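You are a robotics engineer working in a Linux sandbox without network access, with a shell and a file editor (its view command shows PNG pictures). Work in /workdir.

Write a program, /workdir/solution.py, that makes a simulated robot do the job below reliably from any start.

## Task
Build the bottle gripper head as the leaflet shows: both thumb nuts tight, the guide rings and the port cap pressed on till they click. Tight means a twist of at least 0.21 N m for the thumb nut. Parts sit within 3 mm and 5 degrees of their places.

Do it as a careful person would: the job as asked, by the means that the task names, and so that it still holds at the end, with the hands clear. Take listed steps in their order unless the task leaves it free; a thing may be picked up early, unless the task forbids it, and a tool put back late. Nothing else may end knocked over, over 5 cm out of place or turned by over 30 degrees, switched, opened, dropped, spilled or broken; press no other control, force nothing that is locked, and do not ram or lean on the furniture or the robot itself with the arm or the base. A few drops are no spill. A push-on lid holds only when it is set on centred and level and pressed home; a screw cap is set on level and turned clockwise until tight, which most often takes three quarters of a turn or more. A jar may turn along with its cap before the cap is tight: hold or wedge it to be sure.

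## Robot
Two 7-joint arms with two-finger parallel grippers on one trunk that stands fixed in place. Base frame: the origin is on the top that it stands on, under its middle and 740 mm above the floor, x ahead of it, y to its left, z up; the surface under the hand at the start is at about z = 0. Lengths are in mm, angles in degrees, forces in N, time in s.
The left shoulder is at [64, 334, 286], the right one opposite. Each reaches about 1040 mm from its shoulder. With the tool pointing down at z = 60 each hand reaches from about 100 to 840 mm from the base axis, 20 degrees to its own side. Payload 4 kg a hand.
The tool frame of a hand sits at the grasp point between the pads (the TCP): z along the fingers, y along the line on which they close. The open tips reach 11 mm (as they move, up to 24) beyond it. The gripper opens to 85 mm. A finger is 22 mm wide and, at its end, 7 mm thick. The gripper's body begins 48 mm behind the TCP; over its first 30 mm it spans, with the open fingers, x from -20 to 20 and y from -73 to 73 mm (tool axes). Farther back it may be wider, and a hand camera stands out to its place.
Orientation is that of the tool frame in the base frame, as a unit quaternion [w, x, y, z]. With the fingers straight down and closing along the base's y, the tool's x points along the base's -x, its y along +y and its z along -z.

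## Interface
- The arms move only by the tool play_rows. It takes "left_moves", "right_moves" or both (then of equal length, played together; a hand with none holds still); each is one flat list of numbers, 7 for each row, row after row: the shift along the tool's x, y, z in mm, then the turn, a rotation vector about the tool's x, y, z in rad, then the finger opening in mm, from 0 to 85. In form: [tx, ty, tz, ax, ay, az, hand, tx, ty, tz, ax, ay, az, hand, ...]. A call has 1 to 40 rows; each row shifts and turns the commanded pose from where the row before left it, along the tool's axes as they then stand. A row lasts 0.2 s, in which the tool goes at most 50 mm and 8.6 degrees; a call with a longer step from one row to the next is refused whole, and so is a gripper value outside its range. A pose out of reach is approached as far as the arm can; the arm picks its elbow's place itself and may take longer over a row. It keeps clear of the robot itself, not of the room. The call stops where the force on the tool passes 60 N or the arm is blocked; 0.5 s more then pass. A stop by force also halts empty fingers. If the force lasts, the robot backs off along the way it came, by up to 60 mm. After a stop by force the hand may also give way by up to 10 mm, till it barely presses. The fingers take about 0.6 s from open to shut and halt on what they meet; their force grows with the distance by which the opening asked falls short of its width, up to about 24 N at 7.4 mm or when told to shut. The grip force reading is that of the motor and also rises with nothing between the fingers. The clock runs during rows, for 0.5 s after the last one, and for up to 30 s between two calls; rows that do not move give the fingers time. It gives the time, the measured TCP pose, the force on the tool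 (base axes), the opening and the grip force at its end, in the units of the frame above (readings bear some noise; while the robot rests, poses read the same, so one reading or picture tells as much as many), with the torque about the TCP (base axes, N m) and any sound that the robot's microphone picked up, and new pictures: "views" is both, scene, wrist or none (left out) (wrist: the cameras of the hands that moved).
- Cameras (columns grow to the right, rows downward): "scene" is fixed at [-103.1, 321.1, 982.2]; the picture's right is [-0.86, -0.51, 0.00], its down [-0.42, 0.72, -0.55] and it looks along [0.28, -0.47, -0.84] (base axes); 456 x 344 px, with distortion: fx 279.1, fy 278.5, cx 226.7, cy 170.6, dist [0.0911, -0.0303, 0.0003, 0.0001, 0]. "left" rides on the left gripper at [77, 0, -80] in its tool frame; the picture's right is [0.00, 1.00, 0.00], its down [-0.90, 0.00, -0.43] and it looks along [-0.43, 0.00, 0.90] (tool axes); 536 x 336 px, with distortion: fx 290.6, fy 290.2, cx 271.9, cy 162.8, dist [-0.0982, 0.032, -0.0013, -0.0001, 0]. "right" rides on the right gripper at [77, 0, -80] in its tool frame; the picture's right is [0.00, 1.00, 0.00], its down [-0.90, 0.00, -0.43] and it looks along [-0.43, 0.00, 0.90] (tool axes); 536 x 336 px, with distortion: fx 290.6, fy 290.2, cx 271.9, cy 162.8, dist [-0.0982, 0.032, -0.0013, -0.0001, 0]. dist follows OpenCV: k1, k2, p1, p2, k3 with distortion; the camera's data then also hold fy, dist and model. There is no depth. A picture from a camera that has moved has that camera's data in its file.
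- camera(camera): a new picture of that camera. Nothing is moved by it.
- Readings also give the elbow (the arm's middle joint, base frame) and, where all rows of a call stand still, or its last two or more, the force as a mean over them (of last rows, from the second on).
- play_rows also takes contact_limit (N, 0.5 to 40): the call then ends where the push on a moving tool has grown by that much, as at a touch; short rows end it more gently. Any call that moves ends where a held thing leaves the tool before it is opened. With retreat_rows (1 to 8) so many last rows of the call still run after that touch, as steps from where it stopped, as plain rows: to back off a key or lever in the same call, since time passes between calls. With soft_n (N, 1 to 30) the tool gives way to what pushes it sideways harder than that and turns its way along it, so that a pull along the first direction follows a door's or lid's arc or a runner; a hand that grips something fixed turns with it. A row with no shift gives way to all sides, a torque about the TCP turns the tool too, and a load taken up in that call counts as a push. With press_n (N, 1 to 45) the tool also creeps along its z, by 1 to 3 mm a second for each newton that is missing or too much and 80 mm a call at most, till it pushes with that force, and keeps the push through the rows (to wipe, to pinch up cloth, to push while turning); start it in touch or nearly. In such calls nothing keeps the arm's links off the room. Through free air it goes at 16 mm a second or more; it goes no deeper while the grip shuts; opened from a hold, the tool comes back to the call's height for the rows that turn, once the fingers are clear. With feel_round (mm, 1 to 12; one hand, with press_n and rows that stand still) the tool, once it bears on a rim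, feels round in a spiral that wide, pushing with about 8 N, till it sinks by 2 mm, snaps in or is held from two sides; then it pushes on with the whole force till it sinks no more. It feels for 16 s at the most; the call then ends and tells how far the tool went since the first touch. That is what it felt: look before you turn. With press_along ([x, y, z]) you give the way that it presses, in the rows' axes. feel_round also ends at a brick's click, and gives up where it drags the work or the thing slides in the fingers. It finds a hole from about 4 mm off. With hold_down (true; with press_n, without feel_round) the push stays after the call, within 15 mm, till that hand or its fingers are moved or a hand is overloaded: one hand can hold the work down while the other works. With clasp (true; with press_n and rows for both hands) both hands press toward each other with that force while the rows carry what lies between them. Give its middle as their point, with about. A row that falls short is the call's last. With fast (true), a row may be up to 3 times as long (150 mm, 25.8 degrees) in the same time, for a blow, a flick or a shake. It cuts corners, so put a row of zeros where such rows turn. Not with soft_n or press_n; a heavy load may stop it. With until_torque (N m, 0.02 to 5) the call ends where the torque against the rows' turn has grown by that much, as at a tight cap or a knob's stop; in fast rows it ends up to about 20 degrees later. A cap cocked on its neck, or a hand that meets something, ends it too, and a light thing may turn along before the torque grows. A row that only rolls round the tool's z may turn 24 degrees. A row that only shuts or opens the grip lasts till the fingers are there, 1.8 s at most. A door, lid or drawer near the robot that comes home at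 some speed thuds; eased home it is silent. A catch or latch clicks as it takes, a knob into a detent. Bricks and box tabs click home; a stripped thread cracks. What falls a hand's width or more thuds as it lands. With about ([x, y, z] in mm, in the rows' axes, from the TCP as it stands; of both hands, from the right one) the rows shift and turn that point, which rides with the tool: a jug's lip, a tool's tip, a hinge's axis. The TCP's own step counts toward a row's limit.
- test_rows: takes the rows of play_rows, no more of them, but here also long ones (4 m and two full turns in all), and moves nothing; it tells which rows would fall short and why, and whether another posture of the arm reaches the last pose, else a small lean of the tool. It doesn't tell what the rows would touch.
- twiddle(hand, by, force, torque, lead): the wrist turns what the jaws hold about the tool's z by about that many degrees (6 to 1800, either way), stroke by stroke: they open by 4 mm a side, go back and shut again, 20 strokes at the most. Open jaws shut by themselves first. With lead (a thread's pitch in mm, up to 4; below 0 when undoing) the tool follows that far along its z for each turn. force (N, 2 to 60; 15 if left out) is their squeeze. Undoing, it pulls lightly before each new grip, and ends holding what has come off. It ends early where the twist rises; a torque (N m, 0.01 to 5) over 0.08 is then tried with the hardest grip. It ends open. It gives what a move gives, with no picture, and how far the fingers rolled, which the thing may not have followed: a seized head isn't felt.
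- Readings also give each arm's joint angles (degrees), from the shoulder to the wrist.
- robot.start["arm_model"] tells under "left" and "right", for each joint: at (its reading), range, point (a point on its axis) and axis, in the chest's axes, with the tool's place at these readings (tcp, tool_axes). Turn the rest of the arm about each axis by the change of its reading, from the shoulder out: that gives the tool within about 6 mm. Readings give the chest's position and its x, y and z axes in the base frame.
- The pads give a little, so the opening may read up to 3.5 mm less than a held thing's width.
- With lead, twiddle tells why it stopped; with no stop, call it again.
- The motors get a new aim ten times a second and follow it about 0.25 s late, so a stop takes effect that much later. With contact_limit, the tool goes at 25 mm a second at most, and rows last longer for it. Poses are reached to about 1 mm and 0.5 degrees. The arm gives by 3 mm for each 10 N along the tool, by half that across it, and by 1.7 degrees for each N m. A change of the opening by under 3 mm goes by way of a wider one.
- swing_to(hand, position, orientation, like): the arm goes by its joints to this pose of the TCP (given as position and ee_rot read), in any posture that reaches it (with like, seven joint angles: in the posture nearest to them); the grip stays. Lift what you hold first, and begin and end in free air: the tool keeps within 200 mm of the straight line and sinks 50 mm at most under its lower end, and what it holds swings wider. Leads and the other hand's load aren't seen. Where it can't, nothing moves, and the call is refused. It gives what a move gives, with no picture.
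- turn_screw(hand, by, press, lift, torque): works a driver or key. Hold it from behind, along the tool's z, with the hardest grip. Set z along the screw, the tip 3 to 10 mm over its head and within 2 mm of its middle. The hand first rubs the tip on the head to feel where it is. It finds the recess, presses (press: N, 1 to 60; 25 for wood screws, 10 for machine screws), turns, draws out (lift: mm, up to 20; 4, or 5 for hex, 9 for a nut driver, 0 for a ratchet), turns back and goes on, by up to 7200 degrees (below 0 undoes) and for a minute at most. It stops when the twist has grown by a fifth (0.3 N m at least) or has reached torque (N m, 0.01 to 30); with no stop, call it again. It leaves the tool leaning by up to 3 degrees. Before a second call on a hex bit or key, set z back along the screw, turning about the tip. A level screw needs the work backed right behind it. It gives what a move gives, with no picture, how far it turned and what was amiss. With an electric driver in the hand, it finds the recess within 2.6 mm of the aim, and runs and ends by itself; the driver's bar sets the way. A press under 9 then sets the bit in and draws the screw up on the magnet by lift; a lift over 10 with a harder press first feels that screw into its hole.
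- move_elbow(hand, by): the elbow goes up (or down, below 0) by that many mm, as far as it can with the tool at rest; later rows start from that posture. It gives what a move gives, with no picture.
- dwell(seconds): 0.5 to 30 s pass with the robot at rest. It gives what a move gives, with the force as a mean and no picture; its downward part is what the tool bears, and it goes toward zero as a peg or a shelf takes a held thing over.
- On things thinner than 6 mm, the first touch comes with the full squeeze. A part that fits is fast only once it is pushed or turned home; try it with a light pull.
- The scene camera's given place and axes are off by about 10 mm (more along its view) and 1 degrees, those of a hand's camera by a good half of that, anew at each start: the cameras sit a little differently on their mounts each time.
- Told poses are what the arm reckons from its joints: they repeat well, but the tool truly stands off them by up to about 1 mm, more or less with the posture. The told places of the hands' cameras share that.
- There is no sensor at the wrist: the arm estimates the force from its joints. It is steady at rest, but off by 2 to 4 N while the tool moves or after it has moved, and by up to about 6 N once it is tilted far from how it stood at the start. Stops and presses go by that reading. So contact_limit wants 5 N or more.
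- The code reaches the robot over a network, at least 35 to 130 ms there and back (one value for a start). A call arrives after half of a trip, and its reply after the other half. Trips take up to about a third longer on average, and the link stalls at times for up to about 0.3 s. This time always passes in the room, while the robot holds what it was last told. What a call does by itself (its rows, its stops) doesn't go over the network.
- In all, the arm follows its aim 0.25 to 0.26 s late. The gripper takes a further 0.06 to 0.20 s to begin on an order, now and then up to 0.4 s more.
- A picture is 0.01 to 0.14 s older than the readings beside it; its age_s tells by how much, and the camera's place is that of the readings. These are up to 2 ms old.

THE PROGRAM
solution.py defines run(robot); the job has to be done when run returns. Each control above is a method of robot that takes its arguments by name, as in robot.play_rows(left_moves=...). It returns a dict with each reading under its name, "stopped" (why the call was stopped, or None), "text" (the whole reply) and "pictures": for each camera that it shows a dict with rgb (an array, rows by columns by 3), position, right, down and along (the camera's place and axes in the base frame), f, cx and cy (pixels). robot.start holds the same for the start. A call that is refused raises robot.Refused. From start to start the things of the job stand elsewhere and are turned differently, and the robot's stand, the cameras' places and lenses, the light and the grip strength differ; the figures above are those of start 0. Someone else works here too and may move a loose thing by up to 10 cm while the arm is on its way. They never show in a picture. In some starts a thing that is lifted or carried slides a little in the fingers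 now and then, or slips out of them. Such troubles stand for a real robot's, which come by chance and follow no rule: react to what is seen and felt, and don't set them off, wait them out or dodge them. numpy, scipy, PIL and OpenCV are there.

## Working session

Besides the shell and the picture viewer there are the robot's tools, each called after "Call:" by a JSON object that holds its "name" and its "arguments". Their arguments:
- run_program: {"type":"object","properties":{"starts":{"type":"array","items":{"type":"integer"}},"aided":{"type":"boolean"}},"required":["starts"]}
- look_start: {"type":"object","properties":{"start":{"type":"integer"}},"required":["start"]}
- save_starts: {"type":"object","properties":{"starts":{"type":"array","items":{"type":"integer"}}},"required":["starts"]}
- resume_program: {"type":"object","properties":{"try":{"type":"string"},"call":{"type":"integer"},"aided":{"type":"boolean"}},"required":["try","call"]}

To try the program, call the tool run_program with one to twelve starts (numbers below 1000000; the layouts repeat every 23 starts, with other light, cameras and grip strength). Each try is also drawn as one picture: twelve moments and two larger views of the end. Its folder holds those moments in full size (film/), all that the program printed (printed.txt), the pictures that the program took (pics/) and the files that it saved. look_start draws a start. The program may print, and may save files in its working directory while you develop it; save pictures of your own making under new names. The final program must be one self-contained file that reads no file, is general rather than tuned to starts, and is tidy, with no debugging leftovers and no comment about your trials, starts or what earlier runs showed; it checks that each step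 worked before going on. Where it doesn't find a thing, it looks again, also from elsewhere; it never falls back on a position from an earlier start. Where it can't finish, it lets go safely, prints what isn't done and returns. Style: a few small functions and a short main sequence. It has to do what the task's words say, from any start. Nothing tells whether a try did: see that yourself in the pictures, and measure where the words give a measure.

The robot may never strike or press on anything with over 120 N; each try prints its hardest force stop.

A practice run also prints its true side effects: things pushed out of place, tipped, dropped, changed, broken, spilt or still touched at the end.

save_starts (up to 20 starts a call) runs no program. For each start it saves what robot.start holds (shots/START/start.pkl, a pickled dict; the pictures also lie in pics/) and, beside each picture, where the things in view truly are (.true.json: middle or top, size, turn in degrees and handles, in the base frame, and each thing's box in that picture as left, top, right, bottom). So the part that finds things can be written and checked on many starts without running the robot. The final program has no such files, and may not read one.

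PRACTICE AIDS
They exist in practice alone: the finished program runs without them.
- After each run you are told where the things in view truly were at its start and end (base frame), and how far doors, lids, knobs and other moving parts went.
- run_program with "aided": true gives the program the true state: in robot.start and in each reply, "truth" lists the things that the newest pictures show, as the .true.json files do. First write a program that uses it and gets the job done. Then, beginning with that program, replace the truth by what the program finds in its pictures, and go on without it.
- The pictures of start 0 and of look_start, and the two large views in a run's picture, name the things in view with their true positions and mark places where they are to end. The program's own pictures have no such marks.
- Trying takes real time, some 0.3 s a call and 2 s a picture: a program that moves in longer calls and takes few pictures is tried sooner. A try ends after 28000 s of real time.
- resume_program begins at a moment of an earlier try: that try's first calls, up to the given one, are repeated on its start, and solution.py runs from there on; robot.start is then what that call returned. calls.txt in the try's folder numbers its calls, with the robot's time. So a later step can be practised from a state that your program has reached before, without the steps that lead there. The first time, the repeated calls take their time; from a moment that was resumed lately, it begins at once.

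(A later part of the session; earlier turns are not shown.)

```bash
cd /workdir; wc -l dev/p*; ls runs | tail -5
```

```text
   52 dev/p0_head.py
  179 dev/p1_shapes.py
  152 dev/p2_vision.py
   59 dev/p3_find.py
  137 dev/p4_detect.py
  138 dev/p5_arm.py
   85 dev/p6_scene.py
  523 dev/p7_job.py
   47 dev/plib.py
   16 dev/probe1.py
   30 dev/probe2.py
   18 dev/probe3.py
 1436 total
032_start10
032_start14
032_start19
032_start3
032_start4
```

```bash
cd /workdir; cat dev/p0_head* dev/p1_shapes* dev/p2_vision*
```

```text
"""Builds the bottle gripper head: buffer rings, bells, clamp plate, thumb nuts, liners, guide rings, port cap.

The hand cameras survey the table. Each part is then looked at from close by, gripped, and put on the manifold,
which is measured again before every fitting. Lengths are in mm and angles in degrees.
"""
import contextlib
import copy
import itertools

import cv2
import numpy as np
from scipy.optimize import least_squares
from scipy.spatial.transform import Rotation

UP = np.array([0.0, 0.0, 1.0])
RANDOM = np.random.default_rng(0)


class Trouble(Exception):
    """A step did not go as it should, and may be tried again. `lost` is a part that went missing, as last known."""

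    def __init__(self, text, lost=None):
        super().__init__(text)
        self.lost = lost


class DeadEnd(Exception):
    """The job cannot go on."""


def unit(v):
    return v / (np.linalg.norm(v, axis=-1, keepdims=True) + 1e-9)


def turn(axes, *angles):
    """Rotation matrices for (arrays of) angles about the named axes."""
    angles = np.stack(np.broadcast_arrays(*angles), -1)
    matrices = Rotation.from_euler(axes, angles.reshape(-1, len(axes)), degrees=True).as_matrix()
    return matrices.reshape(*angles.shape[:-1], 3, 3)


def angle_between(R, Q):
    return np.degrees(Rotation.from_matrix(np.swapaxes(R, -1, -2) @ Q).magnitude())


def wrap(angle):
    return (angle + 180.0) % 360.0 - 180.0


def circle(radius, z=0.0, count=24):
    a = np.linspace(0, 2 * np.pi, count, endpoint=False)
    return np.c_[radius * np.cos(a), radius * np.sin(a), np.full(count, z)]


# ---------------------------------------------------------------- shapes

class Shape:
    """Solids of revolution about z (profile, x, y), boxes (low, high) and edge lines, in a thing's own frame."""

    def __init__(self, lathes=(), boxes=(), lines=()):
        self.lathes = [(np.array(profile, float), x, y) for profile, x, y in lathes]
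        self.boxes = [np.array(box, float) for box in boxes]
        self.drums = [(x, y, r0, z0, r1, z1) for profile, x, y in self.lathes
                      for (r0, z0), (r1, z1) in zip(profile, profile[1:]) if z1 > z0]
        self.hulls = [np.array(list(itertools.product(*box.T))) for box in self.boxes]
        self.lines = [np.array(line, float) for line in lines]
        self.lines += [corners[[i, i + bit]] for corners in self.hulls
                       for i in range(8) for bit in (1, 2, 4) if not i & bit]
        self.hulls += [np.vstack([circle(r0, z0), circle(r1, z1)]) + [x, y, 0] for x, y, r0, z0, r1, z1 in self.drums]

    def plus(self, other, at):
        """This shape with another one set into it."""
        lathes = [(profile + [0, at[2]], x + at[0], y + at[1]) for profile, x, y in other.lathes]
        return Shape(self.lathes + lathes, self.boxes + [box + at for box in other.boxes])

    def amid(self, other, at):
        """This shape as it shows when it is set into another one."""
        shape, whole = copy.copy(self), other.plus(self, at)
        shape.contains = lambda points: whole.contains(points + at)
        return shape

    def contains(self, points):
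        """Where two solids overlap, one is a hole in the other."""
        inside = np.zeros(points.shape[:-1], bool)
        for low, high in self.boxes:
            inside ^= np.all((points > low + 0.1) & (points < high - 0.1), -1)
        for profile, x, y in self.lathes:
            r, z = np.hypot(points[..., 0] - x, points[..., 1] - y), points[..., 2]
            near = r < profile[:, 0].max()
            r, z = r[near], z[near]
            for (r0, z0), (r1, z1) in zip(profile, np.roll(profile, 1, 0)):
                if z0 != z1:
                    inside[near] ^= ((z0 > z) != (z1 > z)) & (r < r0 + (z - z0) * (r1 - r0) / (z1 - z0) - 0.15)
        return inside

    def distance(self, points):
        """Distance to the shape with its hollows filled; a lower bound from 80 mm on."""
        corners, points = np.vstack(self.hulls), np.moveaxis(points, -1, 0).copy()
        distance = np.max([np.maximum(c.min() - v, v - c.max()) for c, v in zip(corners.T, points)], 0)
        near = x, y, z = points[:, distance < 80]
        gaps = [np.maximum(low[:, None] - near, near - high[:, None]) for low, high in self.boxes]
        gaps += [np.array([np.hypot(x - x0, y - y0) - max(r0, r1), np.maximum(z0 - z, z - z1)])
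                 for x0, y0, r0, z0, r1, z1 in self.drums]
        distance[distance < 80] = np.min([np.linalg.norm(np.maximum(g, 0), axis=0) + np.minimum(g.max(0), 0) for g in gaps], 0)
        return distance

    def visible(self, points, eye):
        steps = np.r_[1:10:1.0, 10:60:2.5, 60:150:6.0][:, None, None]
        return ~self.contains(points + steps * unit(eye - points)).any(0)

    def edges(self, eye):
        """Points on the edges and outlines that show from `eye`, and the edges' directions there."""
        points, along, lines = [], [], list(self.lines)
        for profile, x, y in self.lathes:
            for r, z in profile[profile[:, 0] > 0]:
                rim = circle(r, z, int(10 + 1.2 * r))
                points.append(rim + [x, y, 0])
                along.append(np.cross(UP, rim) / r)
        for x, y, r0, z0, r1, z1 in self.drums:
            away = np.hypot(eye[0] - x, eye[1] - y)
            if abs(r0 - r1) < 1.5 and r0 < away:
                for a in np.arctan2(eye[1] - y, eye[0] - x) + np.array([1, -1]) * np.arccos(r0 / away):
                    lines.append(np.array([[x + r * np.cos(a), y + r * np.sin(a), z] for r, z in ((r0, z0), (r1, z1))]))
        for a, b in lines:
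            count = int(np.clip(np.linalg.norm(b - a) / 4, 2, 30))
            points.append(np.linspace(a, b, 2 * count + 1)[1::2])
            along.append(np.tile(unit(b - a), (count, 1)))
        points, along = np.vstack(points), np.vstack(along)
        free = self.visible(points, eye)
        return points[free], along[free]


class Thing:
    """A shape at a pose. `kind` is set for the parts."""

    def __init__(self, shape, p, R=np.eye(3), kind=None):
        self.shape, self.p, self.R, self.kind = shape, np.array(p, float), R, kind

    def world(self, points):
        return np.asarray(points, float) @ self.R.T + self.p

    def local(self, points):
        return (points - self.p) @ self.R

    def distance(self, points):
        return self.shape.distance(self.local(points))

    def way_up(self):
        """1 if upright, 0 if on its side, -1 if upside down."""
        return round(self.R[2, 2])

    def flipped(self):
        return self.at(self.world([0, 0, self.kind.height]), self.R @ turn('x', 180))

    def middle(self):
        return self.world([0, 0, self.kind.height / 2])

    def hulls(self):
        return [self.world(hull) for hull in self.shape.hulls]

    def at(self, p, R):
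        return Thing(self.shape, p, R, self.kind)

    def within(self, frame):
        return self.at(frame.local(self.p), frame.R.T @ self.R)

    def out_of(self, frame):
        return self.at(frame.world(self.p), frame.R @ self.R)


class Kind:
    """A sort of part. It is gripped across `width` with the finger tips `grip` above its foot. On the manifold it
    goes to `places`, meets its counterpart at the height `entry` and sits at `seat`; the fingers bring it to within
    `short` of that."""

    def __init__(self, name, colour, shape, width, grip, places, entry, seat, short=0.0, clicks=False):
        self.name, self.colour, self.shape, self.width, self.grip = name, colour, shape, width, grip
        self.seats = [np.array([x, y, seat]) for x, y in places]
        self.entry, self.short, self.clicks = entry, short, clicks
        self.radius, _, self.height = np.vstack(shape.hulls).max(0)
        if shape.boxes:
            self.spins, self.skin = np.array([0, 180]), np.mgrid[-165:166:22, -29:30:29, 0:7:6].reshape(3, -1).T
            self.top = np.array([(x, y, 6) for x in (-125, -50, -33, 33, 50, 125) for y in (-20, 0, 20)])
        else:
            self.spins = np.arange(0, 360, 10)
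            self.skin = np.vstack([circle(self.radius, 0, 10)] + [circle(width / 2, self.height / n, 10) for n in (1, 2)])
            self.top = np.vstack([circle(share * width, self.height) for share in (0.3, 0.375, 0.45)])

    def at(self, p, R=np.eye(3)):
        return Thing(self.shape, p, R, self)

    def lying(self, p, yaw):
        """A round part on its side over the spot p. A bell leans from its flange down to its rim."""
        foot = p + self.radius * UP - turn('z', yaw)[:, 0] * self.height / 2
        return self.at(foot, turn('ZY', yaw, 94 if self is BELL else 90))


def post(radius, low, high, x=0.0, y=0.0):
    return [(0, low), (radius, low), (radius, high), (0, high)], x, y


def lathe(*profile):
    return Shape([(profile, 0, 0)])


NIPPLES, STUDS, PORT = [(0, 0), (-82.5, 0), (82.5, 0)], [(-147, 0), (147, 0)], (0, -62)
RING = Kind('buffer ring', 'red', lathe((6.5, 0), (19.6, 0), (19.6, 8), (6.5, 8)), 39, 1.5, NIPPLES, 66.5, 45)
BELL = Kind('gripper bell', 'black',
            lathe((6.5, 0), (27.5, 0), (27.5, 6), (22.2, 6), (22.2, 70), (19.5, 70), (19.5, 18), (6.5, 18)),
            44, 42, NIPPLES, 66.5, 53)
PLATE = Kind('clamp plate', 'blue',
             Shape([post(23, 0.1, 5.9, *at) for at in NIPPLES] + [post(4.5, 0.1, 5.9, *at) for at in STUDS],
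                   [[(-165, -29, 0), (165, 29, 6)]]), 58, -6, [(0, 0)], 123, 59.5, short=18)
NUT = Kind('thumb nut', 'amber', lathe((4, 0), (9.5, 0), (9.5, 13), (14, 13), (14, 28), (4, 28)),
           28, 14, STUDS, 77.3, 73.5)
LINER = Kind('rubber liner', 'amber', lathe((15, 0), (18.2, 0), (18.2, 51), (15, 51)),
             37, 37, NIPPLES, 123, 71.5, short=18)
GUIDE = Kind('guide ring', 'white', lathe((22.3, 0), (27.2, 0), (27.2, 20), (23.3, 20), (15.7, 12), (15.7, 9), (22.3, 9)),
             54, 7, NIPPLES, 123, 115, clicks=True)
CAP = Kind('port cap', 'green', lathe((0, 0), (11, 0), (11, 24), (0, 24)), 22, 10, [PORT], 46, 34, clicks=True)
ROUND_KINDS = RING, BELL, NUT, LINER, GUIDE, CAP

MANIFOLD = Shape(
    [post(6, 45, 66.5, *at) for at in NIPPLES] + [post(6, 34, 46, *PORT)]
    + [([(0, 45), (9, 45), (9, 59.5), (3.8, 59.5), (3.8, 77.3), (0, 77.3)], *at) for at in STUDS],
    [[(-166.8, -30, 21), (166.8, 30, 45)], [(-15.3, -77, 20), (15.3, -30, 34)]]
    + [[(x - 11.7, y, 0), (x + 11.7, y + 22, 4)] for x in (-125, 125) for y in (-54, 32)])
LEAFLET_FACE = Shape(lines=[[(-210, 0, 1), (210, 0, 1)]] + [[(x, 0, 1), (x, 150, 260)] for x in (-210, 210)])
LEAFLET = Shape(boxes=[[(-212, 0.577 * z - 2, z), (212, 195, z + 18)] for z in range(0, 270, 18)])
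CAMERA_MAST = Shape([post(50, 0, 60), post(30, 60, 80), post(20, 102, 118, -80)]
                    + [post(25, z, z + 45, 17 - z / 4) for z in range(100, 800, 45)], [[(-120, -30, 80), (70, 30, 102)]])


# ---------------------------------------------------------------- seeing

COLOURS = {  # on logarithms of red/green, blue/green and green, each relative to the table
    'red': lambda r, b, g: (r > 0.45) & (b > -0.3),
    'green': lambda r, b, g: (r < -0.3) & (b < 0.05) & (g > -1.2),
    'blue': lambda r, b, g: (r < -0.15) & (b > 0.33) & (g > -1.4),
    'amber': lambda r, b, g: (r > 0) & (b < -0.42),
    'white': lambda r, b, g: (np.abs(r + 0.06) < 0.13) & (b < 0.25) & (g + 3 * b > 0.3) & (g > -0.2),
    'black': lambda r, b, g: (g - 3 * np.clip(b, 0, 0.12) < -0.85) & (r < 0.3) & (np.abs(b) < 0.35) | (g + r < -1.4),
    'table': lambda r, b, g: (np.abs(r) < 0.07) & (np.abs(b + 0.03) < 0.085) & (g > -0.9),
}


class Camera:
    """What is learnt about one hand camera: its mount's error and the table's colour in it."""

    def __init__(self):
        self.shift, self.twist, self.tint = np.zeros(3), np.eye(3), np.full(3, 150.0)


class View:
    """One picture of a hand camera, with the hand's pose and opening."""

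    def __init__(self, picture, camera, hand, width):
        self.camera, self.rgb, self.hand, self.width = camera, picture['rgb'], hand, width
        self.smooth = cv2.GaussianBlur(self.rgb.astype(np.float32), (0, 0), 0.7)
        self.K = np.array([[picture['f'], 0, picture['cx']], [0, picture['fy'], picture['cy']], [0, 0, 1]])
        self.dist = np.array(picture['dist'], float)
        axes = np.array([picture['right'], picture['down'], picture['along']]).T
        self.told = np.array(picture['position'], float), Rotation.from_matrix(axes).as_matrix()
        self.masks = {}

    @property
    def eye(self):
        return self.told[0] + self.told[1] @ self.camera.shift

    @property
    def axes(self):
        return self.told[1] @ self.camera.twist

    def project(self, points):
        q = (points - self.eye) @ self.axes
        x, y = (np.clip(q[..., i] / np.maximum(q[..., 2], 1e-3), -1.5, 1.5) for i in (0, 1))
        k1, k2, p1, p2, _ = self.dist
        r = x * x + y * y
        gain = 1 + k1 * r + k2 * r * r
        bent = np.stack([x * gain + 2 * p1 * x * y + p2 * (r + 2 * x * x),
                         y * gain + 2 * p2 * x * y + p1 * (r + 2 * y * y)], -1)
        return bent * self.K.diagonal()[:2] + self.K[:2, 2]

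    def rays(self, pixels):
        flat = cv2.undistortPoints(np.array(pixels, float).reshape(-1, 1, 2), self.K, self.dist)[:, 0]
        return unit(np.c_[flat, np.ones(len(flat))] @ self.axes.T)

    def silhouette(self, hulls):
        """The pixels that these convex sets of points cover."""
        covered = np.zeros(self.rgb.shape[:2], np.uint8)
        for hull in hulls:
            ahead = hull[(hull - self.eye) @ self.axes[:, 2] > 1]
            if len(ahead) > 2:
                cv2.fillConvexPoly(covered, cv2.convexHull(np.round(self.project(ahead)).astype(np.int32)), 1)
        return covered

    def without(self, things):
        """This view, blind where these things show."""
        view, covered = copy.copy(self), self.silhouette([hull for thing in things for hull in thing.hulls()])
        view.masks = {'open': self.mask('open') & (grown(covered, 2) == 0)}
        return view

    def mask(self, name):
        """The pixels of a colour, or ('open') those that the fingers and the border leave free."""
        if name not in self.masks and name == 'open':
            covered = self.silhouette([self.hand.world(hull) for hull in finger_hulls(self.width)])
            self.masks[name] = np.pad(grown(covered, 1)[3:-3, 3:-3] == 0, 3)
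        elif name not in self.masks:
            r, g, b = np.log(self.smooth / self.camera.tint + 0.05).transpose(2, 0, 1)
            self.masks[name] = COLOURS[name](r - g, b - g, g) & self.mask('open')
        return self.masks[name]

    def read(self, name, points):
        """A mask's values where these points show."""
        mask, pixels = self.mask(name), self.project(points)
        u, v = (np.clip(pixels[..., i] + 0.5, 0, mask.shape[1 - i] - 1).astype(int) for i in (0, 1))
        return mask[v, u]


def grown(mask, pixels):
    return cv2.dilate(mask, np.ones((2 * pixels + 1, 2 * pixels + 1)))


def tip_reach(width):
    """How far the finger tips stand beyond the TCP at this opening."""
    return np.sqrt(57.15 ** 2 - (37.6 - (85 - width) / 2) ** 2) - 32.04


def finger_hulls(width):
    """Corner points (tool frame) of the convex pieces of the fingers that the hand's camera sees."""
    h, t = width / 2, tip_reach(width)
    pieces = [(11, [(h, t), (h + 7, t), (h + 14, t - 6), (h + 14, t - 38), (h, t - 38)]),
              (19, [(h + 2, t - 36), (h + 17, t - 34), (h + 35, t - 46), (h + 35, t - 60), (h - 6, t - 60)])]
    return [np.array([(x, side * y, z) for x in (-half, half) for y, z in outline])
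            for half, outline in pieces for side in (-1, 1)]


def edge_strips(thing, view, reach, masked):
    """Across each visible edge point: the edge contrast every half pixel, and its motion per twist."""
    points, along = thing.shape.edges(thing.local(view.eye))
    points, along = thing.world(points), along @ thing.R.T
    keep = (points[:, 2] > 0.05) & (view.read('open', points) | (not masked))
    points, along, pixels = points[keep], along[keep], view.project(points[keep])
    if len(points) < 4:
        return np.zeros((0, 4 * reach + 1)), np.zeros((0, 6))
    across = unit(view.project(points + 0.1 * along) - pixels)[:, ::-1] * [1, -1]
    slope = np.stack([np.sum((view.project(points + 0.1 * e) - pixels) * across, 1) / 0.1 for e in np.eye(3)], 1)
    grid = (pixels[:, None] + across[:, None] * np.arange(-reach - 0.5, reach + 0.6, 0.5)[:, None]).astype(np.float32)
    strip = cv2.remap(view.smooth, grid[..., 0], grid[..., 1], cv2.INTER_CUBIC, borderMode=cv2.BORDER_REPLICATE)
    contrast = np.linalg.norm(strip[:, 2:] - strip[:, :-2], axis=2) / np.sqrt(strip.mean((1, 2))[:, None] + 10)
    return contrast, np.c_[slope, np.radians(np.cross(points - thing.p, slope))]


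def fit(thing, views, spread, masked=True):
    """Fits a thing's edges to the pictures. `spread` is the doubt in its three shifts (mm) and three turns
    (degrees), in its own axes. Returns the fitted thing and the share of its edges that were found."""
    spread, total, share = np.array(spread, float), np.zeros(6), 0.0
    for search, window in ((1, 1.5), (0.4, 1.5), (0, 1.5), (0, 1.0), (0, 0.8)):
        reach = 16 if search else 4
        contrast, motion = map(np.vstack, zip(*[edge_strips(thing, view, reach, masked) for view in views]))
        if len(contrast) < 8:
            return thing, 0.0
        motion = motion @ np.kron(np.eye(2), thing.R) * spread
        left, mid, right = contrast[:, :-2], contrast[:, 1:-1], contrast[:, 2:]
        peaks = np.where((mid >= left) & (mid > right), np.clip((mid - 0.35) / 1.2, 0, 1), 0)
        offsets = np.arange(-reach + 0.5, reach, 0.5)
        step = np.zeros(6)
        if search:
            tries = np.vstack([step, search * RANDOM.uniform(-1.5, 1.5, (80 * np.count_nonzero(spread) ** 2, 6))])
            wide = cv2.GaussianBlur(cv2.dilate(peaks, np.ones((1, 3))), (9, 1), 1 + search)
            index = np.clip(2 * (tries @ motion.T + reach) - 0.5, 0, len(offsets) - 1).astype(int)
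            step = tries[wide[np.arange(len(wide)), index].sum(1).argmax()]
        best = (peaks * np.exp(-0.5 * ((offsets - (motion @ step)[:, None]) / window) ** 2)).argmax(1)
        a, b, c, strength = (m[np.arange(len(best)), best] for m in (left, mid, right, peaks))
        found = offsets[best] + 0.25 * (a - c) / np.minimum(a - 2 * b + c, -1e-6) * (strength > 0)
        for _ in range(5):
            weight = strength / (1 + ((found - motion @ step) / (0.5 * window)) ** 2) ** 2
            step = np.linalg.solve(motion.T * weight @ motion + np.eye(6), motion.T * weight @ found - total)
        total += step
        share = np.mean(np.minimum(2 * strength, 1) * (np.abs(found - motion @ step) < 0.9))
        step *= spread
        thing = thing.at(thing.world(step[:3]), thing.R @ Rotation.from_rotvec(step[3:], degrees=True).as_matrix())
    return thing, share
```

```bash
cd /workdir; cat dev/p3_find* dev/p4_detect*
```

```text
def match_features(views):
    """Pairs of views with the pixels that show the same details."""
    sift, pairs = cv2.SIFT_create(contrastThreshold=0.008, enable_precise_upscale=True), []
    found = [sift.detectAndCompute(cv2.cvtColor(v.rgb, cv2.COLOR_RGB2GRAY), v.mask('open').astype(np.uint8))
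             for v in views]
    for i, j in itertools.combinations(range(len(views)), 2):
        if min(len(found[i][0]), len(found[j][0])) > 5:
            good = [a for a, b in cv2.BFMatcher().knnMatch(found[i][1], found[j][1], 2) if a.distance < 0.75 * b.distance]
            if len(good) > 4:
                pairs.append((views[i], views[j], [found[i][0][m.queryIdx].pt for m in good],
                              [found[j][0][m.trainIdx].pt for m in good]))
    return pairs


def triangulate(pairs):
    """Where the matched rays meet, and by how many pixels they miss each other."""
    points, misses = [np.zeros((0, 3))], [np.zeros(0)]
    for one, two, pixels_one, pixels_two in pairs:
        a, b, base = one.rays(pixels_one), two.rays(pixels_two), two.eye - one.eye
        na, nb, normal = np.cross(b, base), np.cross(a, base), np.cross(a, b)
        misses.append(one.K[0, 0] * np.sum(a * na, 1) / np.sqrt(np.sum(na ** 2 + nb ** 2, 1)))
        points.append(one.eye - a * (np.sum(na * normal, 1) / (np.sum(normal ** 2, 1) + 1e-9))[:, None])
    return np.vstack(points), np.concatenate(misses)


def calibrate(views):
    """Corrects a camera's mount: its place from the finger pads, its turn from the details that views share."""
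    camera, mean = views[0].camera, copy.copy(views[0])
    mean.smooth = np.mean([view.smooth for view in views], 0)
    h, t = mean.width / 2, tip_reach(mean.width)
    lines = np.array([[(x, h + y, t - 36), (x, h + y, t - 7)] for x, y in ((11, 6.55), (11, 1.43), (-11, 0.05))]
                     + 3 * [[(x, h + 1.5, t - z), (x, h + 6, t - z)] for x, z in ((11, 37.45), (9.6, 1.65))])
    pads = Thing(Shape(lines=np.vstack([lines, lines * [1, -1, 1]])), mean.hand.p, mean.hand.R)
    pivot, pairs = (pads.world([5, 0, -10]) - mean.told[0]) @ mean.told[1], match_features(views)

    def misses(degrees):
        seen = camera.twist.T @ (pivot - camera.shift)
        camera.twist = Rotation.from_rotvec(degrees, degrees=True).as_matrix()
        camera.shift = pivot - camera.twist @ seen
        return np.r_[triangulate(pairs)[1], 0.3 * degrees]

    degrees, around = np.zeros(3), np.array(list(itertools.product((-8, 0, 8), repeat=2)))
    lengthwise = np.arange(-24, 25, 2)[:, None] * UP
    for starts, scale in ((np.c_[around, np.zeros(9)], 3), (lengthwise, 1), (lengthwise[10:15], 0.5)):
        fits = [fit(pads.at(pads.world(start), pads.R), [mean], [3, 3, 1, 0, 0, 0], False) for start in starts]
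        camera.shift = camera.shift - (max(fits, key=lambda f: f[1])[0].p - pads.p) @ mean.told[1]
        degrees = least_squares(misses, degrees, loss='arctan', f_scale=2 * scale).x
        misses(degrees)
    ground = np.mgrid[100:450:10, -350:350:10, 0:1].reshape(3, -1).T
    colours = []
    for view in views:
        u, v = view.project(ground[view.read('open', ground)]).astype(int).T
        colours.append(view.smooth[v, u])
        view.masks = {}
    camera.tint = np.median(np.vstack(colours), 0)
    points, off = triangulate(pairs)
    return points[np.abs(off) < 1]


# ---------------------------------------------------------------- finding things

CELL = 4.0


def footprints(views, colour, heights, grid):
    """For each ground cell: the share of the views that show this colour at all these heights above it."""
    points = grid + np.multiply.outer(heights, UP)[:, None, None]
    seen = sum(view.read('open', points).all(0) for view in views)
    hits = sum(view.read(colour, points).all(0) for view in views)
    return (hits / (seen + 0.3)).astype(np.float32)


def propose(views, pattern, yaws, count, middle=(400, 0), half=(620, 920)):
    """The best places for a pattern of (colour, heights, points, weights), as (position, rotation)."""
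    x, y = (np.arange(m - h, m + h, CELL) for m, h in zip(middle, half))
    grid = np.stack(np.meshgrid(x, y, [0.0], indexing='ij'), -1)[:, :, 0]
    layers = [(footprints(views, colour, heights, grid), points, weights) for colour, heights, points, weights in pattern]
    scores = np.zeros((len(yaws), len(x), len(y)), np.float32)
    for score, yaw in zip(scores, yaws):
        for layer, points, weights in layers:
            cells = np.round(np.array(points)[:, :2] @ turn('z', yaw)[:2, :2].T / CELL).astype(int)
            kernel = np.zeros(2 * np.abs(cells).max(0) + 1, np.float32)
            np.add.at(kernel, tuple((cells + np.abs(cells).max(0)).T), weights)
            score += cv2.filter2D(layer, -1, kernel, borderType=cv2.BORDER_CONSTANT)
    best = scores.max(0)
    peaks = np.argwhere((best >= grown(best, 4)) & (best > 0.12))
    peaks = sorted(map(tuple, peaks), key=lambda cell: -best[cell])[:count]
    return [(grid[i, j], turn('z', yaws[scores[:, i, j].argmax()])) for i, j in peaks]


def best_fit(fits):
    return max(fits, key=lambda result: result[1], default=(None, 0.0))


def find_manifold(views):
    feet = [(x + dx, y) for x in (-125, 125) for dx in (-8, 8) for y in (-48, -40, 40, 48)]
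    pattern = [('amber', [50, 62], NIPPLES, 0.25), ('amber', [42], [PORT], 0.25),
               ('blue', [4], feet, 0.04), ('blue', [45], [(x, 0) for x in range(-160, 161, 20)], -0.06)]
    return best_fit([fit(Thing(MANIFOLD, p, R @ turn('z', half_turn)), views, [3, 3, 0, 0, 0, 1.5])
                     for p, R in propose(views, pattern, np.arange(0, 360, 3), 4) for half_turn in (0, 180)])


def find_plate(views, z):
    solid = [(x, y) for x in (-160, -130, -115, -50, -33, 33, 50, 115, 130, 160) for y in (-20, 0, 20)]
    empty = NIPPLES + [(-178, 0), (178, 0)] + [(x, y) for x in (-125, -41, 41, 125) for y in (-42, 42)]
    pattern = [('blue', [z + 3], solid + empty, [1 / len(solid)] * len(solid) + [-0.6 / len(empty)] * len(empty))]
    rough = [fit(PLATE.at(p + z * UP, R @ turn('x', roll)), views, [3, 3, 3, 4, 2, 1.5])[0]
             for p, R in propose(views, pattern, np.arange(0, 180, 3), 2) for roll in (-15, 0, 15)]
    return best_fit([fit_plate(plate, views, [1.5, 1.5, 1.5, 3, 1, 0.5]) for plate in rough])


def fit_plate(plate, views, spread):
    """Fits the plate; where a corner comes out near the table, it lies on it."""
    plate, share = fit(plate, views, spread)
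    lowest = plate.hulls()[0][:, 2].min()
    return plate.at(plate.p - lowest * (lowest < 5) * UP, plate.R), share


def fit_round(part, views, shift):
    """Fits a round part that stands or lies on something level."""
    return fit(part, views, [shift, shift, 0, 0, 0, 0] if part.way_up() else [0, shift, shift, 2.5 * shift, 0, 0])


def likeness(part, view):
    """How well a view shows a round part: by its colour, within and around, and by its edges. Below zero if the
    view shows the table there."""
    if not view.read('open', part.middle()):
        return 0.0
    hulls = part.hulls()
    covered = lit = view.silhouette(hulls)
    if part.kind is GUIDE:  # it is white only where it faces up
        corners = np.vstack(hulls)
        lit = view.silhouette([corners[corners[:, 2] > 0.7 * corners[:, 2].max()]])
    inside = (grown(1 - lit, 1) == 0) & view.mask('open')
    band = (grown(covered, 5) > grown(covered, 1)) & view.mask('open')
    if inside.sum() < 20 or not band.any():
        return 0.0
    colour, table = view.mask(part.kind.colour), view.mask('table')
    if (table & ~colour)[inside].mean() > 0.8:
        return -0.5
    fill = min(colour[inside].mean() / 0.65, 1) - 0.7 * colour[band].mean() - max(0.3 - table[band].mean(), 0)
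    return fill * fit_round(part, [view], 1)[1] if fill > 0.3 else 0.0


def find_parts(views, kind, count, fallen=False, **region):
    """Round parts of a kind that stand upright on the table, or else have fallen over, as (part, likeness)."""
    r, heights = kind.width / 2, np.array([0.9 if kind is GUIDE else 0.25, 0.9]) * kind.height
    radii, found = (0.7 * r, 0.85 * r, r + 7), []
    if fallen:
        core = min(r, kind.height / 2)
        heights, radii = [(1.5 if kind is GUIDE else 1) * r], (0.5 * core, 0.9 * core, np.hypot(r, kind.height / 2) + 4)
    points = np.vstack([circle(radius, heights[-1]) for radius in radii])
    pattern = [(kind.colour, heights, points, np.repeat([1, 1, -1.8], 24) / 48)]
    for p, _ in propose(views, pattern, [0], count, **region):
        showing = [view for view in views if view.read(kind.colour, p + points[:48]).mean() > 0.3]
        guesses = [kind.at(p)]
        if fallen:
            guesses = [kind.lying(p + shift * kind.height * turn('z', yaw)[:, 0], yaw) for yaw in range(0, 360, 24)
                       for shift in (-0.3, 0, 0.3)] + [kind.at(p).flipped()] * (kind is NUT)
        for guess in guesses if showing else ():
            part, _ = fit_round(guess, showing, max(kind.radius / 3, 4))
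            marks = np.sort([0] + [likeness(part, view) for view in views])
            found.append((part, marks[-1] + 0.3 * marks[-2] + marks[marks < 0].sum()))
    return found


def presence(view, head, kind, seat):
    """How well a view shows a part over its seat, at any height: the sum of the shares of its edges and of its colour."""
    marks, tilt = [0.0], 2 * (kind is PLATE)
    for z in np.arange(seat[2], kind.entry + 1, 12):
        at = np.array([*seat[:2], z])
        part, share = fit(Thing(kind.shape.amid(head.shape, at), head.world(at), head.R), [view], [0.7, 0.7, 4, 2 * tilt, tilt, 0])
        free = part.shape.visible(kind.top, part.local(view.eye)) & view.read('open', part.world(kind.top))
        if free.mean() > 0.4:
            marks.append(share + view.read(kind.colour, part.world(kind.top[free])).mean())
    return max(marks)


def find_leaflet(views, points):
    """The leaflet's stand, from points on its printed face, which leans back by 30 degrees."""
    points = points[(points[:, 2] > 25) & (points[:, 2] < 275) & (np.hypot(*points[:, :2].T) < 1000)]
    most, face = 12, None
    for R in turn('z', np.arange(360)) if len(points) > most else ():
        along, back, z = (points @ R).T
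        back = back - z * np.tan(np.radians(30))
        near = np.abs(back - back[:, None]) < 6
        on = near[near.sum(1).argmax()]
        if on.sum() > most:
            most, face = on.sum(), Thing(LEAFLET_FACE, R @ [np.median(along[on]), np.median(back[on]), 0], R)
    if face is None:
        return None
    face, _ = best_fit([fit(face.at(face.world([x, 0, 0]), face.R), views, [6, 3, 0, 0, 0, 1.5])
                        for x in range(-160, 161, 16)])
    return Thing(LEAFLET, face.p, face.R)
```

```bash
cd /workdir; cat dev/p5_arm* dev/p6_scene*
```

```text
# ---------------------------------------------------------------- the arms

UPPER_ARM, FOREARM, WRIST = 421.0, 314.0, 310.0
JOINT_LOW = np.array([-172, -122, -172, 14, -172, -114, -170])
JOINT_HIGH = np.array([172, 122, 172, 143.5, 172, 114, 170])


def facing(heading, pitch=0.0, roll=0.0):
    """Tool axes with the fingers down. The camera looks toward `heading`; the fingers lean that way by `pitch`."""
    return turn('ZYX', heading, -pitch, roll) * [-1, 1, -1]


def hand_spheres(width):
    """The hand at this opening, as spheres (x, y, z, radius) in the tool frame."""
    h, t = width / 2, tip_reach(width)
    half = [(x, h + 3.5, t - 3.5, 3.5) for x in (-7.5, 0, 7.5)]
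    half += [(x, h + 7, t - z, 7.5) for x in (-5, 5) for z in (12, 23, 34)]
    half += [(x, y, z, 10.5) for x in (-9.5, 9.5)
             for y, z in ((h + 6, t - 47), (h + 23, t - 52), (58, -58 - width / 3), (10, -59))]
    half += [(0, 30, -80, 24), (58, 22, -152, 33)]
    middle = [(-40, 0, -103, 27), (50, 0, -100, 22), (80, 0, -100, 26), (0, 0, -112, 42)]
    middle += [(0, 0, -z, 48) for z in (150, 200, 255, 310)]
    return np.array(half + [(x, -y, z, r) for x, y, z, r in half] + middle)


class Arm:
    """One arm. A `stance` is a tool pose around the shoulder: the wrist's azimuth and distance, the TCP's height,
    and the tool's heading (from that azimuth), pitch and roll. Moves between stances keep the joints in range."""

    def __init__(self, robot, side):
        self.robot, self.side, self.sign = robot, side, 1 if side == 'left' else -1
        self.shoulder = np.array([60.0, 330.0 * self.sign, 286.0])
        self.trunk = Thing(Shape([post(62, 0, 340, 60, 330 * self.sign), post(75, 0, 800, 60, -330 * self.sign)]), [0, 0, 0])
        self.camera, self.hand, self.opening, self.held, self.clicked = Camera(), None, 85.0, None, False
        self.read(robot.start)

    def read(self, reply):
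        w, x, y, z = reply[self.side + '_ee_rot']
        before, self.hand = self.hand, Thing(None, reply[self.side + '_position'], Rotation.from_quat([x, y, z, w]).as_matrix())
        self.width = reply[self.side + '_grip_width']
        self.clicked |= 'snap' in reply.get('text', '')
        if not self.held:
            self.first_width = self.width
        elif self.width < self.first_width - 8:
            lost, self.held, back = self.held.out_of(self.hand), None, before.p - self.hand.p
            lost.p += unit(back) * min(np.linalg.norm(back), 200)  # the call ends a little after the slip
            raise Trouble(f'a {lost.kind.name} slipped out of the fingers', lost)

    def call(self, control, **arguments):
        try:
            self.read(control(**arguments))
        except self.robot.Refused as refusal:
            raise Trouble(f'a move was refused ({refusal})') from refusal

    def posture(self, p, R):
        """For tool poses: the joint angles with the elbow up, and points along the arm."""
        wrist = p - WRIST * R[:, :, 2]
        x, y, z = (wrist - self.shoulder).T
        cosine = (x * x + y * y + z * z - UPPER_ARM ** 2 - FOREARM ** 2) / (2 * UPPER_ARM * FOREARM)
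        bend = np.arccos(np.clip(cosine, -1, 1))
        lean = np.arctan2(np.hypot(x, y), z) - np.arctan2(FOREARM * np.sin(bend), UPPER_ARM + FOREARM * np.cos(bend))
        azimuth, lean, bend = np.degrees([np.arctan2(y, x), lean, bend])
        a, b, c = Rotation.from_matrix(turn('YZ', -lean - bend, -azimuth) @ R).as_euler('ZYZ', degrees=True).T
        flip = np.abs(a) > 90
        joints = np.c_[-azimuth, lean, 0 * lean, bend, wrap(a + 180 * flip), np.where(flip, -b, b), wrap(c + 180 * ~flip)]
        elbow = self.shoulder + UPPER_ARM * turn('ZY', azimuth, lean)[:, :, 2]
        links = [elbow + share * (end - elbow) for end in (wrist, self.shoulder) for share in (0.1, 0.4, 0.7)]
        return joints * [self.sign, 1, 1, 1, self.sign, 1, self.sign], np.stack(links, 1)

    def stance(self, p, R):
        x, y, _ = p - WRIST * R[:, 2] - self.shoulder
        heading, nose, roll = Rotation.from_matrix(R * [-1, 1, -1]).as_euler('ZYX', degrees=True)
        azimuth = np.degrees(np.arctan2(y, x))
        return np.array([azimuth, np.hypot(x, y), p[2], (heading - azimuth) % 360, -nose, roll])

    def pose(self, stances):
        azimuth, reach, z, heading, pitch, roll = np.transpose(stances)
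        R = facing(azimuth + heading, pitch, roll)
        p = self.shoulder + turn('z', azimuth)[..., 0] * reach[..., None] + WRIST * R[..., 2]
        p[..., 2] = z
        return p, R

    def mirrored(self, azimuth, reach, z, heading, pitch):
        """This arm's version of a stance of the left arm."""
        return np.array([azimuth * self.sign, reach, z, heading * self.sign % 360, pitch, 0.0])

    def course(self, stances):
        """The stances, one a row, that lead from the present pose through the given ones."""
        rows = [self.stance(self.hand.p, self.hand.R)]
        for stance in stances:
            p, R = self.pose(np.linspace(rows[-1], stance, 11))
            steps = max(np.linalg.norm(np.diff(p, axis=0), axis=1).max() / 44, angle_between(R[:-1], R[1:]).max() / 7.8)
            rows.extend(np.linspace(rows[-1], stance, int(np.ceil(10 * steps - 1e-3)) + 1)[1:])
        return np.array(rows)

    def play(self, places=(), axes=(), rest=0, start=None, **options):
        """Moves the tool through these poses, one a row, and then rests for some rows."""
        rows, (p, R) = [], start or (self.hand.p, self.hand.R)
        for q, Q in zip(places, axes):
            rows.append([*(q - p) @ R, *Rotation.from_matrix(R.T @ Q).as_rotvec(), self.opening])
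            p, R = q, Q
        rows += rest * [[0, 0, 0, 0, 0, 0, self.opening]]
        self.call(self.robot.play_rows, **{self.side + '_moves': np.ravel(rows).tolist()}, **options)

    def line(self, p, R=None, step=40.0, **options):
        """Moves the tool straight to a pose. Returns how far from it the tool ended."""
        start, turning = self.hand, Rotation.from_matrix(self.hand.R.T @ (self.hand.R if R is None else R))
        count = np.clip(np.ceil(max(np.linalg.norm(p - start.p) / step, np.degrees(turning.magnitude()) / 8)), 1, 40)
        shares = np.arange(1, count + 1)[:, None] / count
        self.play(start.p + shares * (p - start.p), start.R @ Rotation.from_rotvec(shares * turning.as_rotvec()).as_matrix(),
                  **options)
        return np.linalg.norm(p - self.hand.p)

    def follow(self, stances):
        """Moves through these stances. An arm that falls short has wound itself up, and is straightened out."""
        rows = self.course(stances)[1:]
        for first in range(0, len(rows), 40):
            p, R = self.pose(rows[first:first + 40])
            self.play(p, R)
            if np.linalg.norm(p[-1] - self.hand.p) > 3 and self.line(p[-1], R[-1]) > 5 or angle_between(R[-1], self.hand.R) > 3:
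                self.line(self.hand.p + max(340 - self.hand.p[2], 0) * UP)
                self.swing(self.stance(self.hand.p, self.hand.R))
                raise Trouble(f'the {self.side} arm fell short of its way')

    def swing(self, stance):
        p, R = self.pose(stance)
        x, y, z, w = Rotation.from_matrix(R).as_quat().tolist()
        like = self.posture(p[None], R[None])[0][0].tolist()
        self.call(self.robot.swing_to, hand=self.side, position=p.tolist(), orientation=[w, x, y, z], like=like)

    def set_fingers(self, opening):
        self.held, self.opening = None, float(opening)
        self.play(rest=3)

    def picture(self):
        return View(self.robot.camera(camera=self.side)['pictures'][self.side], self.camera, self.hand, self.width)


# ---------------------------------------------------------------- what is where, and what is safe

class Scene:
    """The manifold with what is fitted on it, the loose parts, the fixed things, the places where battens may lie,
    and how high unknown things may stand on each patch of the table."""

    PATCHES = np.moveaxis(np.mgrid[-400:1100:10, -1100:1100:10, 0:1][..., 0], 0, -1).astype(float)

    def __init__(self):
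        self.head, self.loose, self.fixed, self.uneven = None, [], [Thing(CAMERA_MAST, [0, 0, 0])], []
        self.clutter = np.full(self.PATCHES.shape[:2], 80.0)

    def carve(self, view):
        """Whatever lies in front of bare table is free."""
        for z in (0, 20, 40, 60):
            free = view.read('table', self.PATCHES + z * UP)
            self.clutter[free] = np.minimum(self.clutter[free], z)

    def clutter_at(self, points):
        cells = np.round((points[..., :2] - self.PATCHES[0, 0, :2]) / 10).astype(int)
        return self.clutter[tuple(np.clip(cells[..., i], 0, self.clutter.shape[i] - 1) for i in (0, 1))]

    def stock(self, kind):
        return [part for part in self.loose if part.kind is kind]

    def note(self, views, count, fallen=None, **region):
        """Brings the loose round parts up to date with these views. Those of the kind `fallen` may have tipped over."""
        views = [view.without(self.fixed + [self.head]) for view in views]
        sorts = [(kind, False) for kind in ROUND_KINDS] + [(fallen, True)] * (fallen in ROUND_KINDS)
        hits = [hit for kind, lying in sorts for hit in find_parts(views, kind, count, lying, **region) if hit[1] > 0.55]
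        hits += [(part, 0.7) for part in self.loose if part.kind is not PLATE and min(likeness(part, view) for view in views) >= 0]
        self.loose = self.stock(PLATE)
        for part, _ in sorted(hits, key=lambda hit: -hit[1]):
            if all(thing.distance(part.middle()[None]) > 0.4 * part.kind.radius * (thing.kind is not PLATE)
                   for thing in self.loose + [self.head]):
                self.loose.append(part)
                self.clutter[part.distance(self.PATCHES + part.middle()[2] * UP) < 8] = 0

    def note_plate(self, views, heights=(12,)):
        plate, share = best_fit([find_plate(views, z) for z in heights])
        if share > 0.4:
            self.loose = [part for part in self.loose if part.kind is not PLATE] + [plate]

    def risk(self, arm, p, R, opening, load=None, without=None, scale=4.0):
        """For tool poses: a measure of how near the arm and its load come to anything, and the joints to their
        ends. Infinite on contact."""
        hand = hand_spheres(opening)
        spheres = np.vstack([hand, np.pad(load.world(load.kind.skin), ((0, 0), (0, 1)))]) if load else hand
        centres, radii = p[:, None] + spheres[:, :3] @ np.swapaxes(R, 1, 2), spheres[:, 3]
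        joints, links = arm.posture(p, R)
        near = [part for part in self.loose if part is not without
                and np.linalg.norm(p - part.p, axis=1).min() < part.kind.radius + 260]
        gaps = np.c_[np.min([thing.distance(centres) for thing in [self.head, arm.trunk, *self.fixed, *near]], 0) - radii,
                     np.min([thing.distance(links) for thing in self.fixed], 0) - 50]
        lowest, slack = centres[..., 2] - radii, np.minimum(joints - JOINT_LOW, JOINT_HIGH - joints)
        risk = (np.exp(-np.maximum(gaps, 0) / scale).sum(1) + 2 * np.exp(-np.maximum(slack, 0) / 4).sum(1)
                + np.maximum(self.clutter_at(centres) - lowest, 0)[:, :len(hand)].sum(1) / 100
                + (joints[:, 4] / 70) ** 2 + (joints[:, 6] / 150) ** 6)
        return np.where((gaps.min(1) > 0.3) & (lowest.min(1) > 0.3) & (slack.min(1) > 0), risk, np.inf)

    def route(self, arm, p, R):
        """Stances that take the tool safely to a pose: up, around the shoulder, and down."""
        ends, least, best = np.array([arm.stance(arm.hand.p, arm.hand.R), arm.stance(p, R)]), np.inf, None
        for detour in (0, 1, 1, 2, 2):
            routes = []
            for lift, z, reach, upright in itertools.product((0, 185), (190, 250, 320, 400), (0, 240, 320, 430, 560), (0, 1)):
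                raised, vias = ends.copy(), ends * [1, 1, 1, 1, 1 - upright, 1]
                raised[:, 2] = np.maximum(ends[:, 2], lift)
                vias[:, 1], vias[:, 2] = reach or ends[:, 1], np.maximum(ends[:, 2], z)
                routes.append([raised[0], *vias + detour * RANDOM.normal(0, [10, 20, 0, 25, 8, 0], (2, 6)), raised[1], ends[1]])
            for stances in sorted(routes, key=lambda route: np.abs(np.diff([ends[0], *route], axis=0) / [6, 44, 44, 8, 8, 8]).max(1).sum()):
                rows = arm.course(stances)
                if len(rows) > least:
                    break
                places, axes = arm.pose(np.linspace(rows, np.vstack([rows[1:], ends[1]]), 4)[1:].reshape(-1, 6))
                risks = self.risk(arm, places, axes, arm.width, arm.held, scale=7)
                rising = (np.hypot(*(places - arm.hand.p)[:, :2].T) < 10) & (places[:, 2] >= arm.hand.p[2])
                cost = len(rows) + np.where(rising, np.minimum(risks, 100), risks).sum()
                if cost < least:
                    least, best = cost, stances
            if best:
                return best
        raise Trouble(f'the {arm.side} arm has no free way')
```

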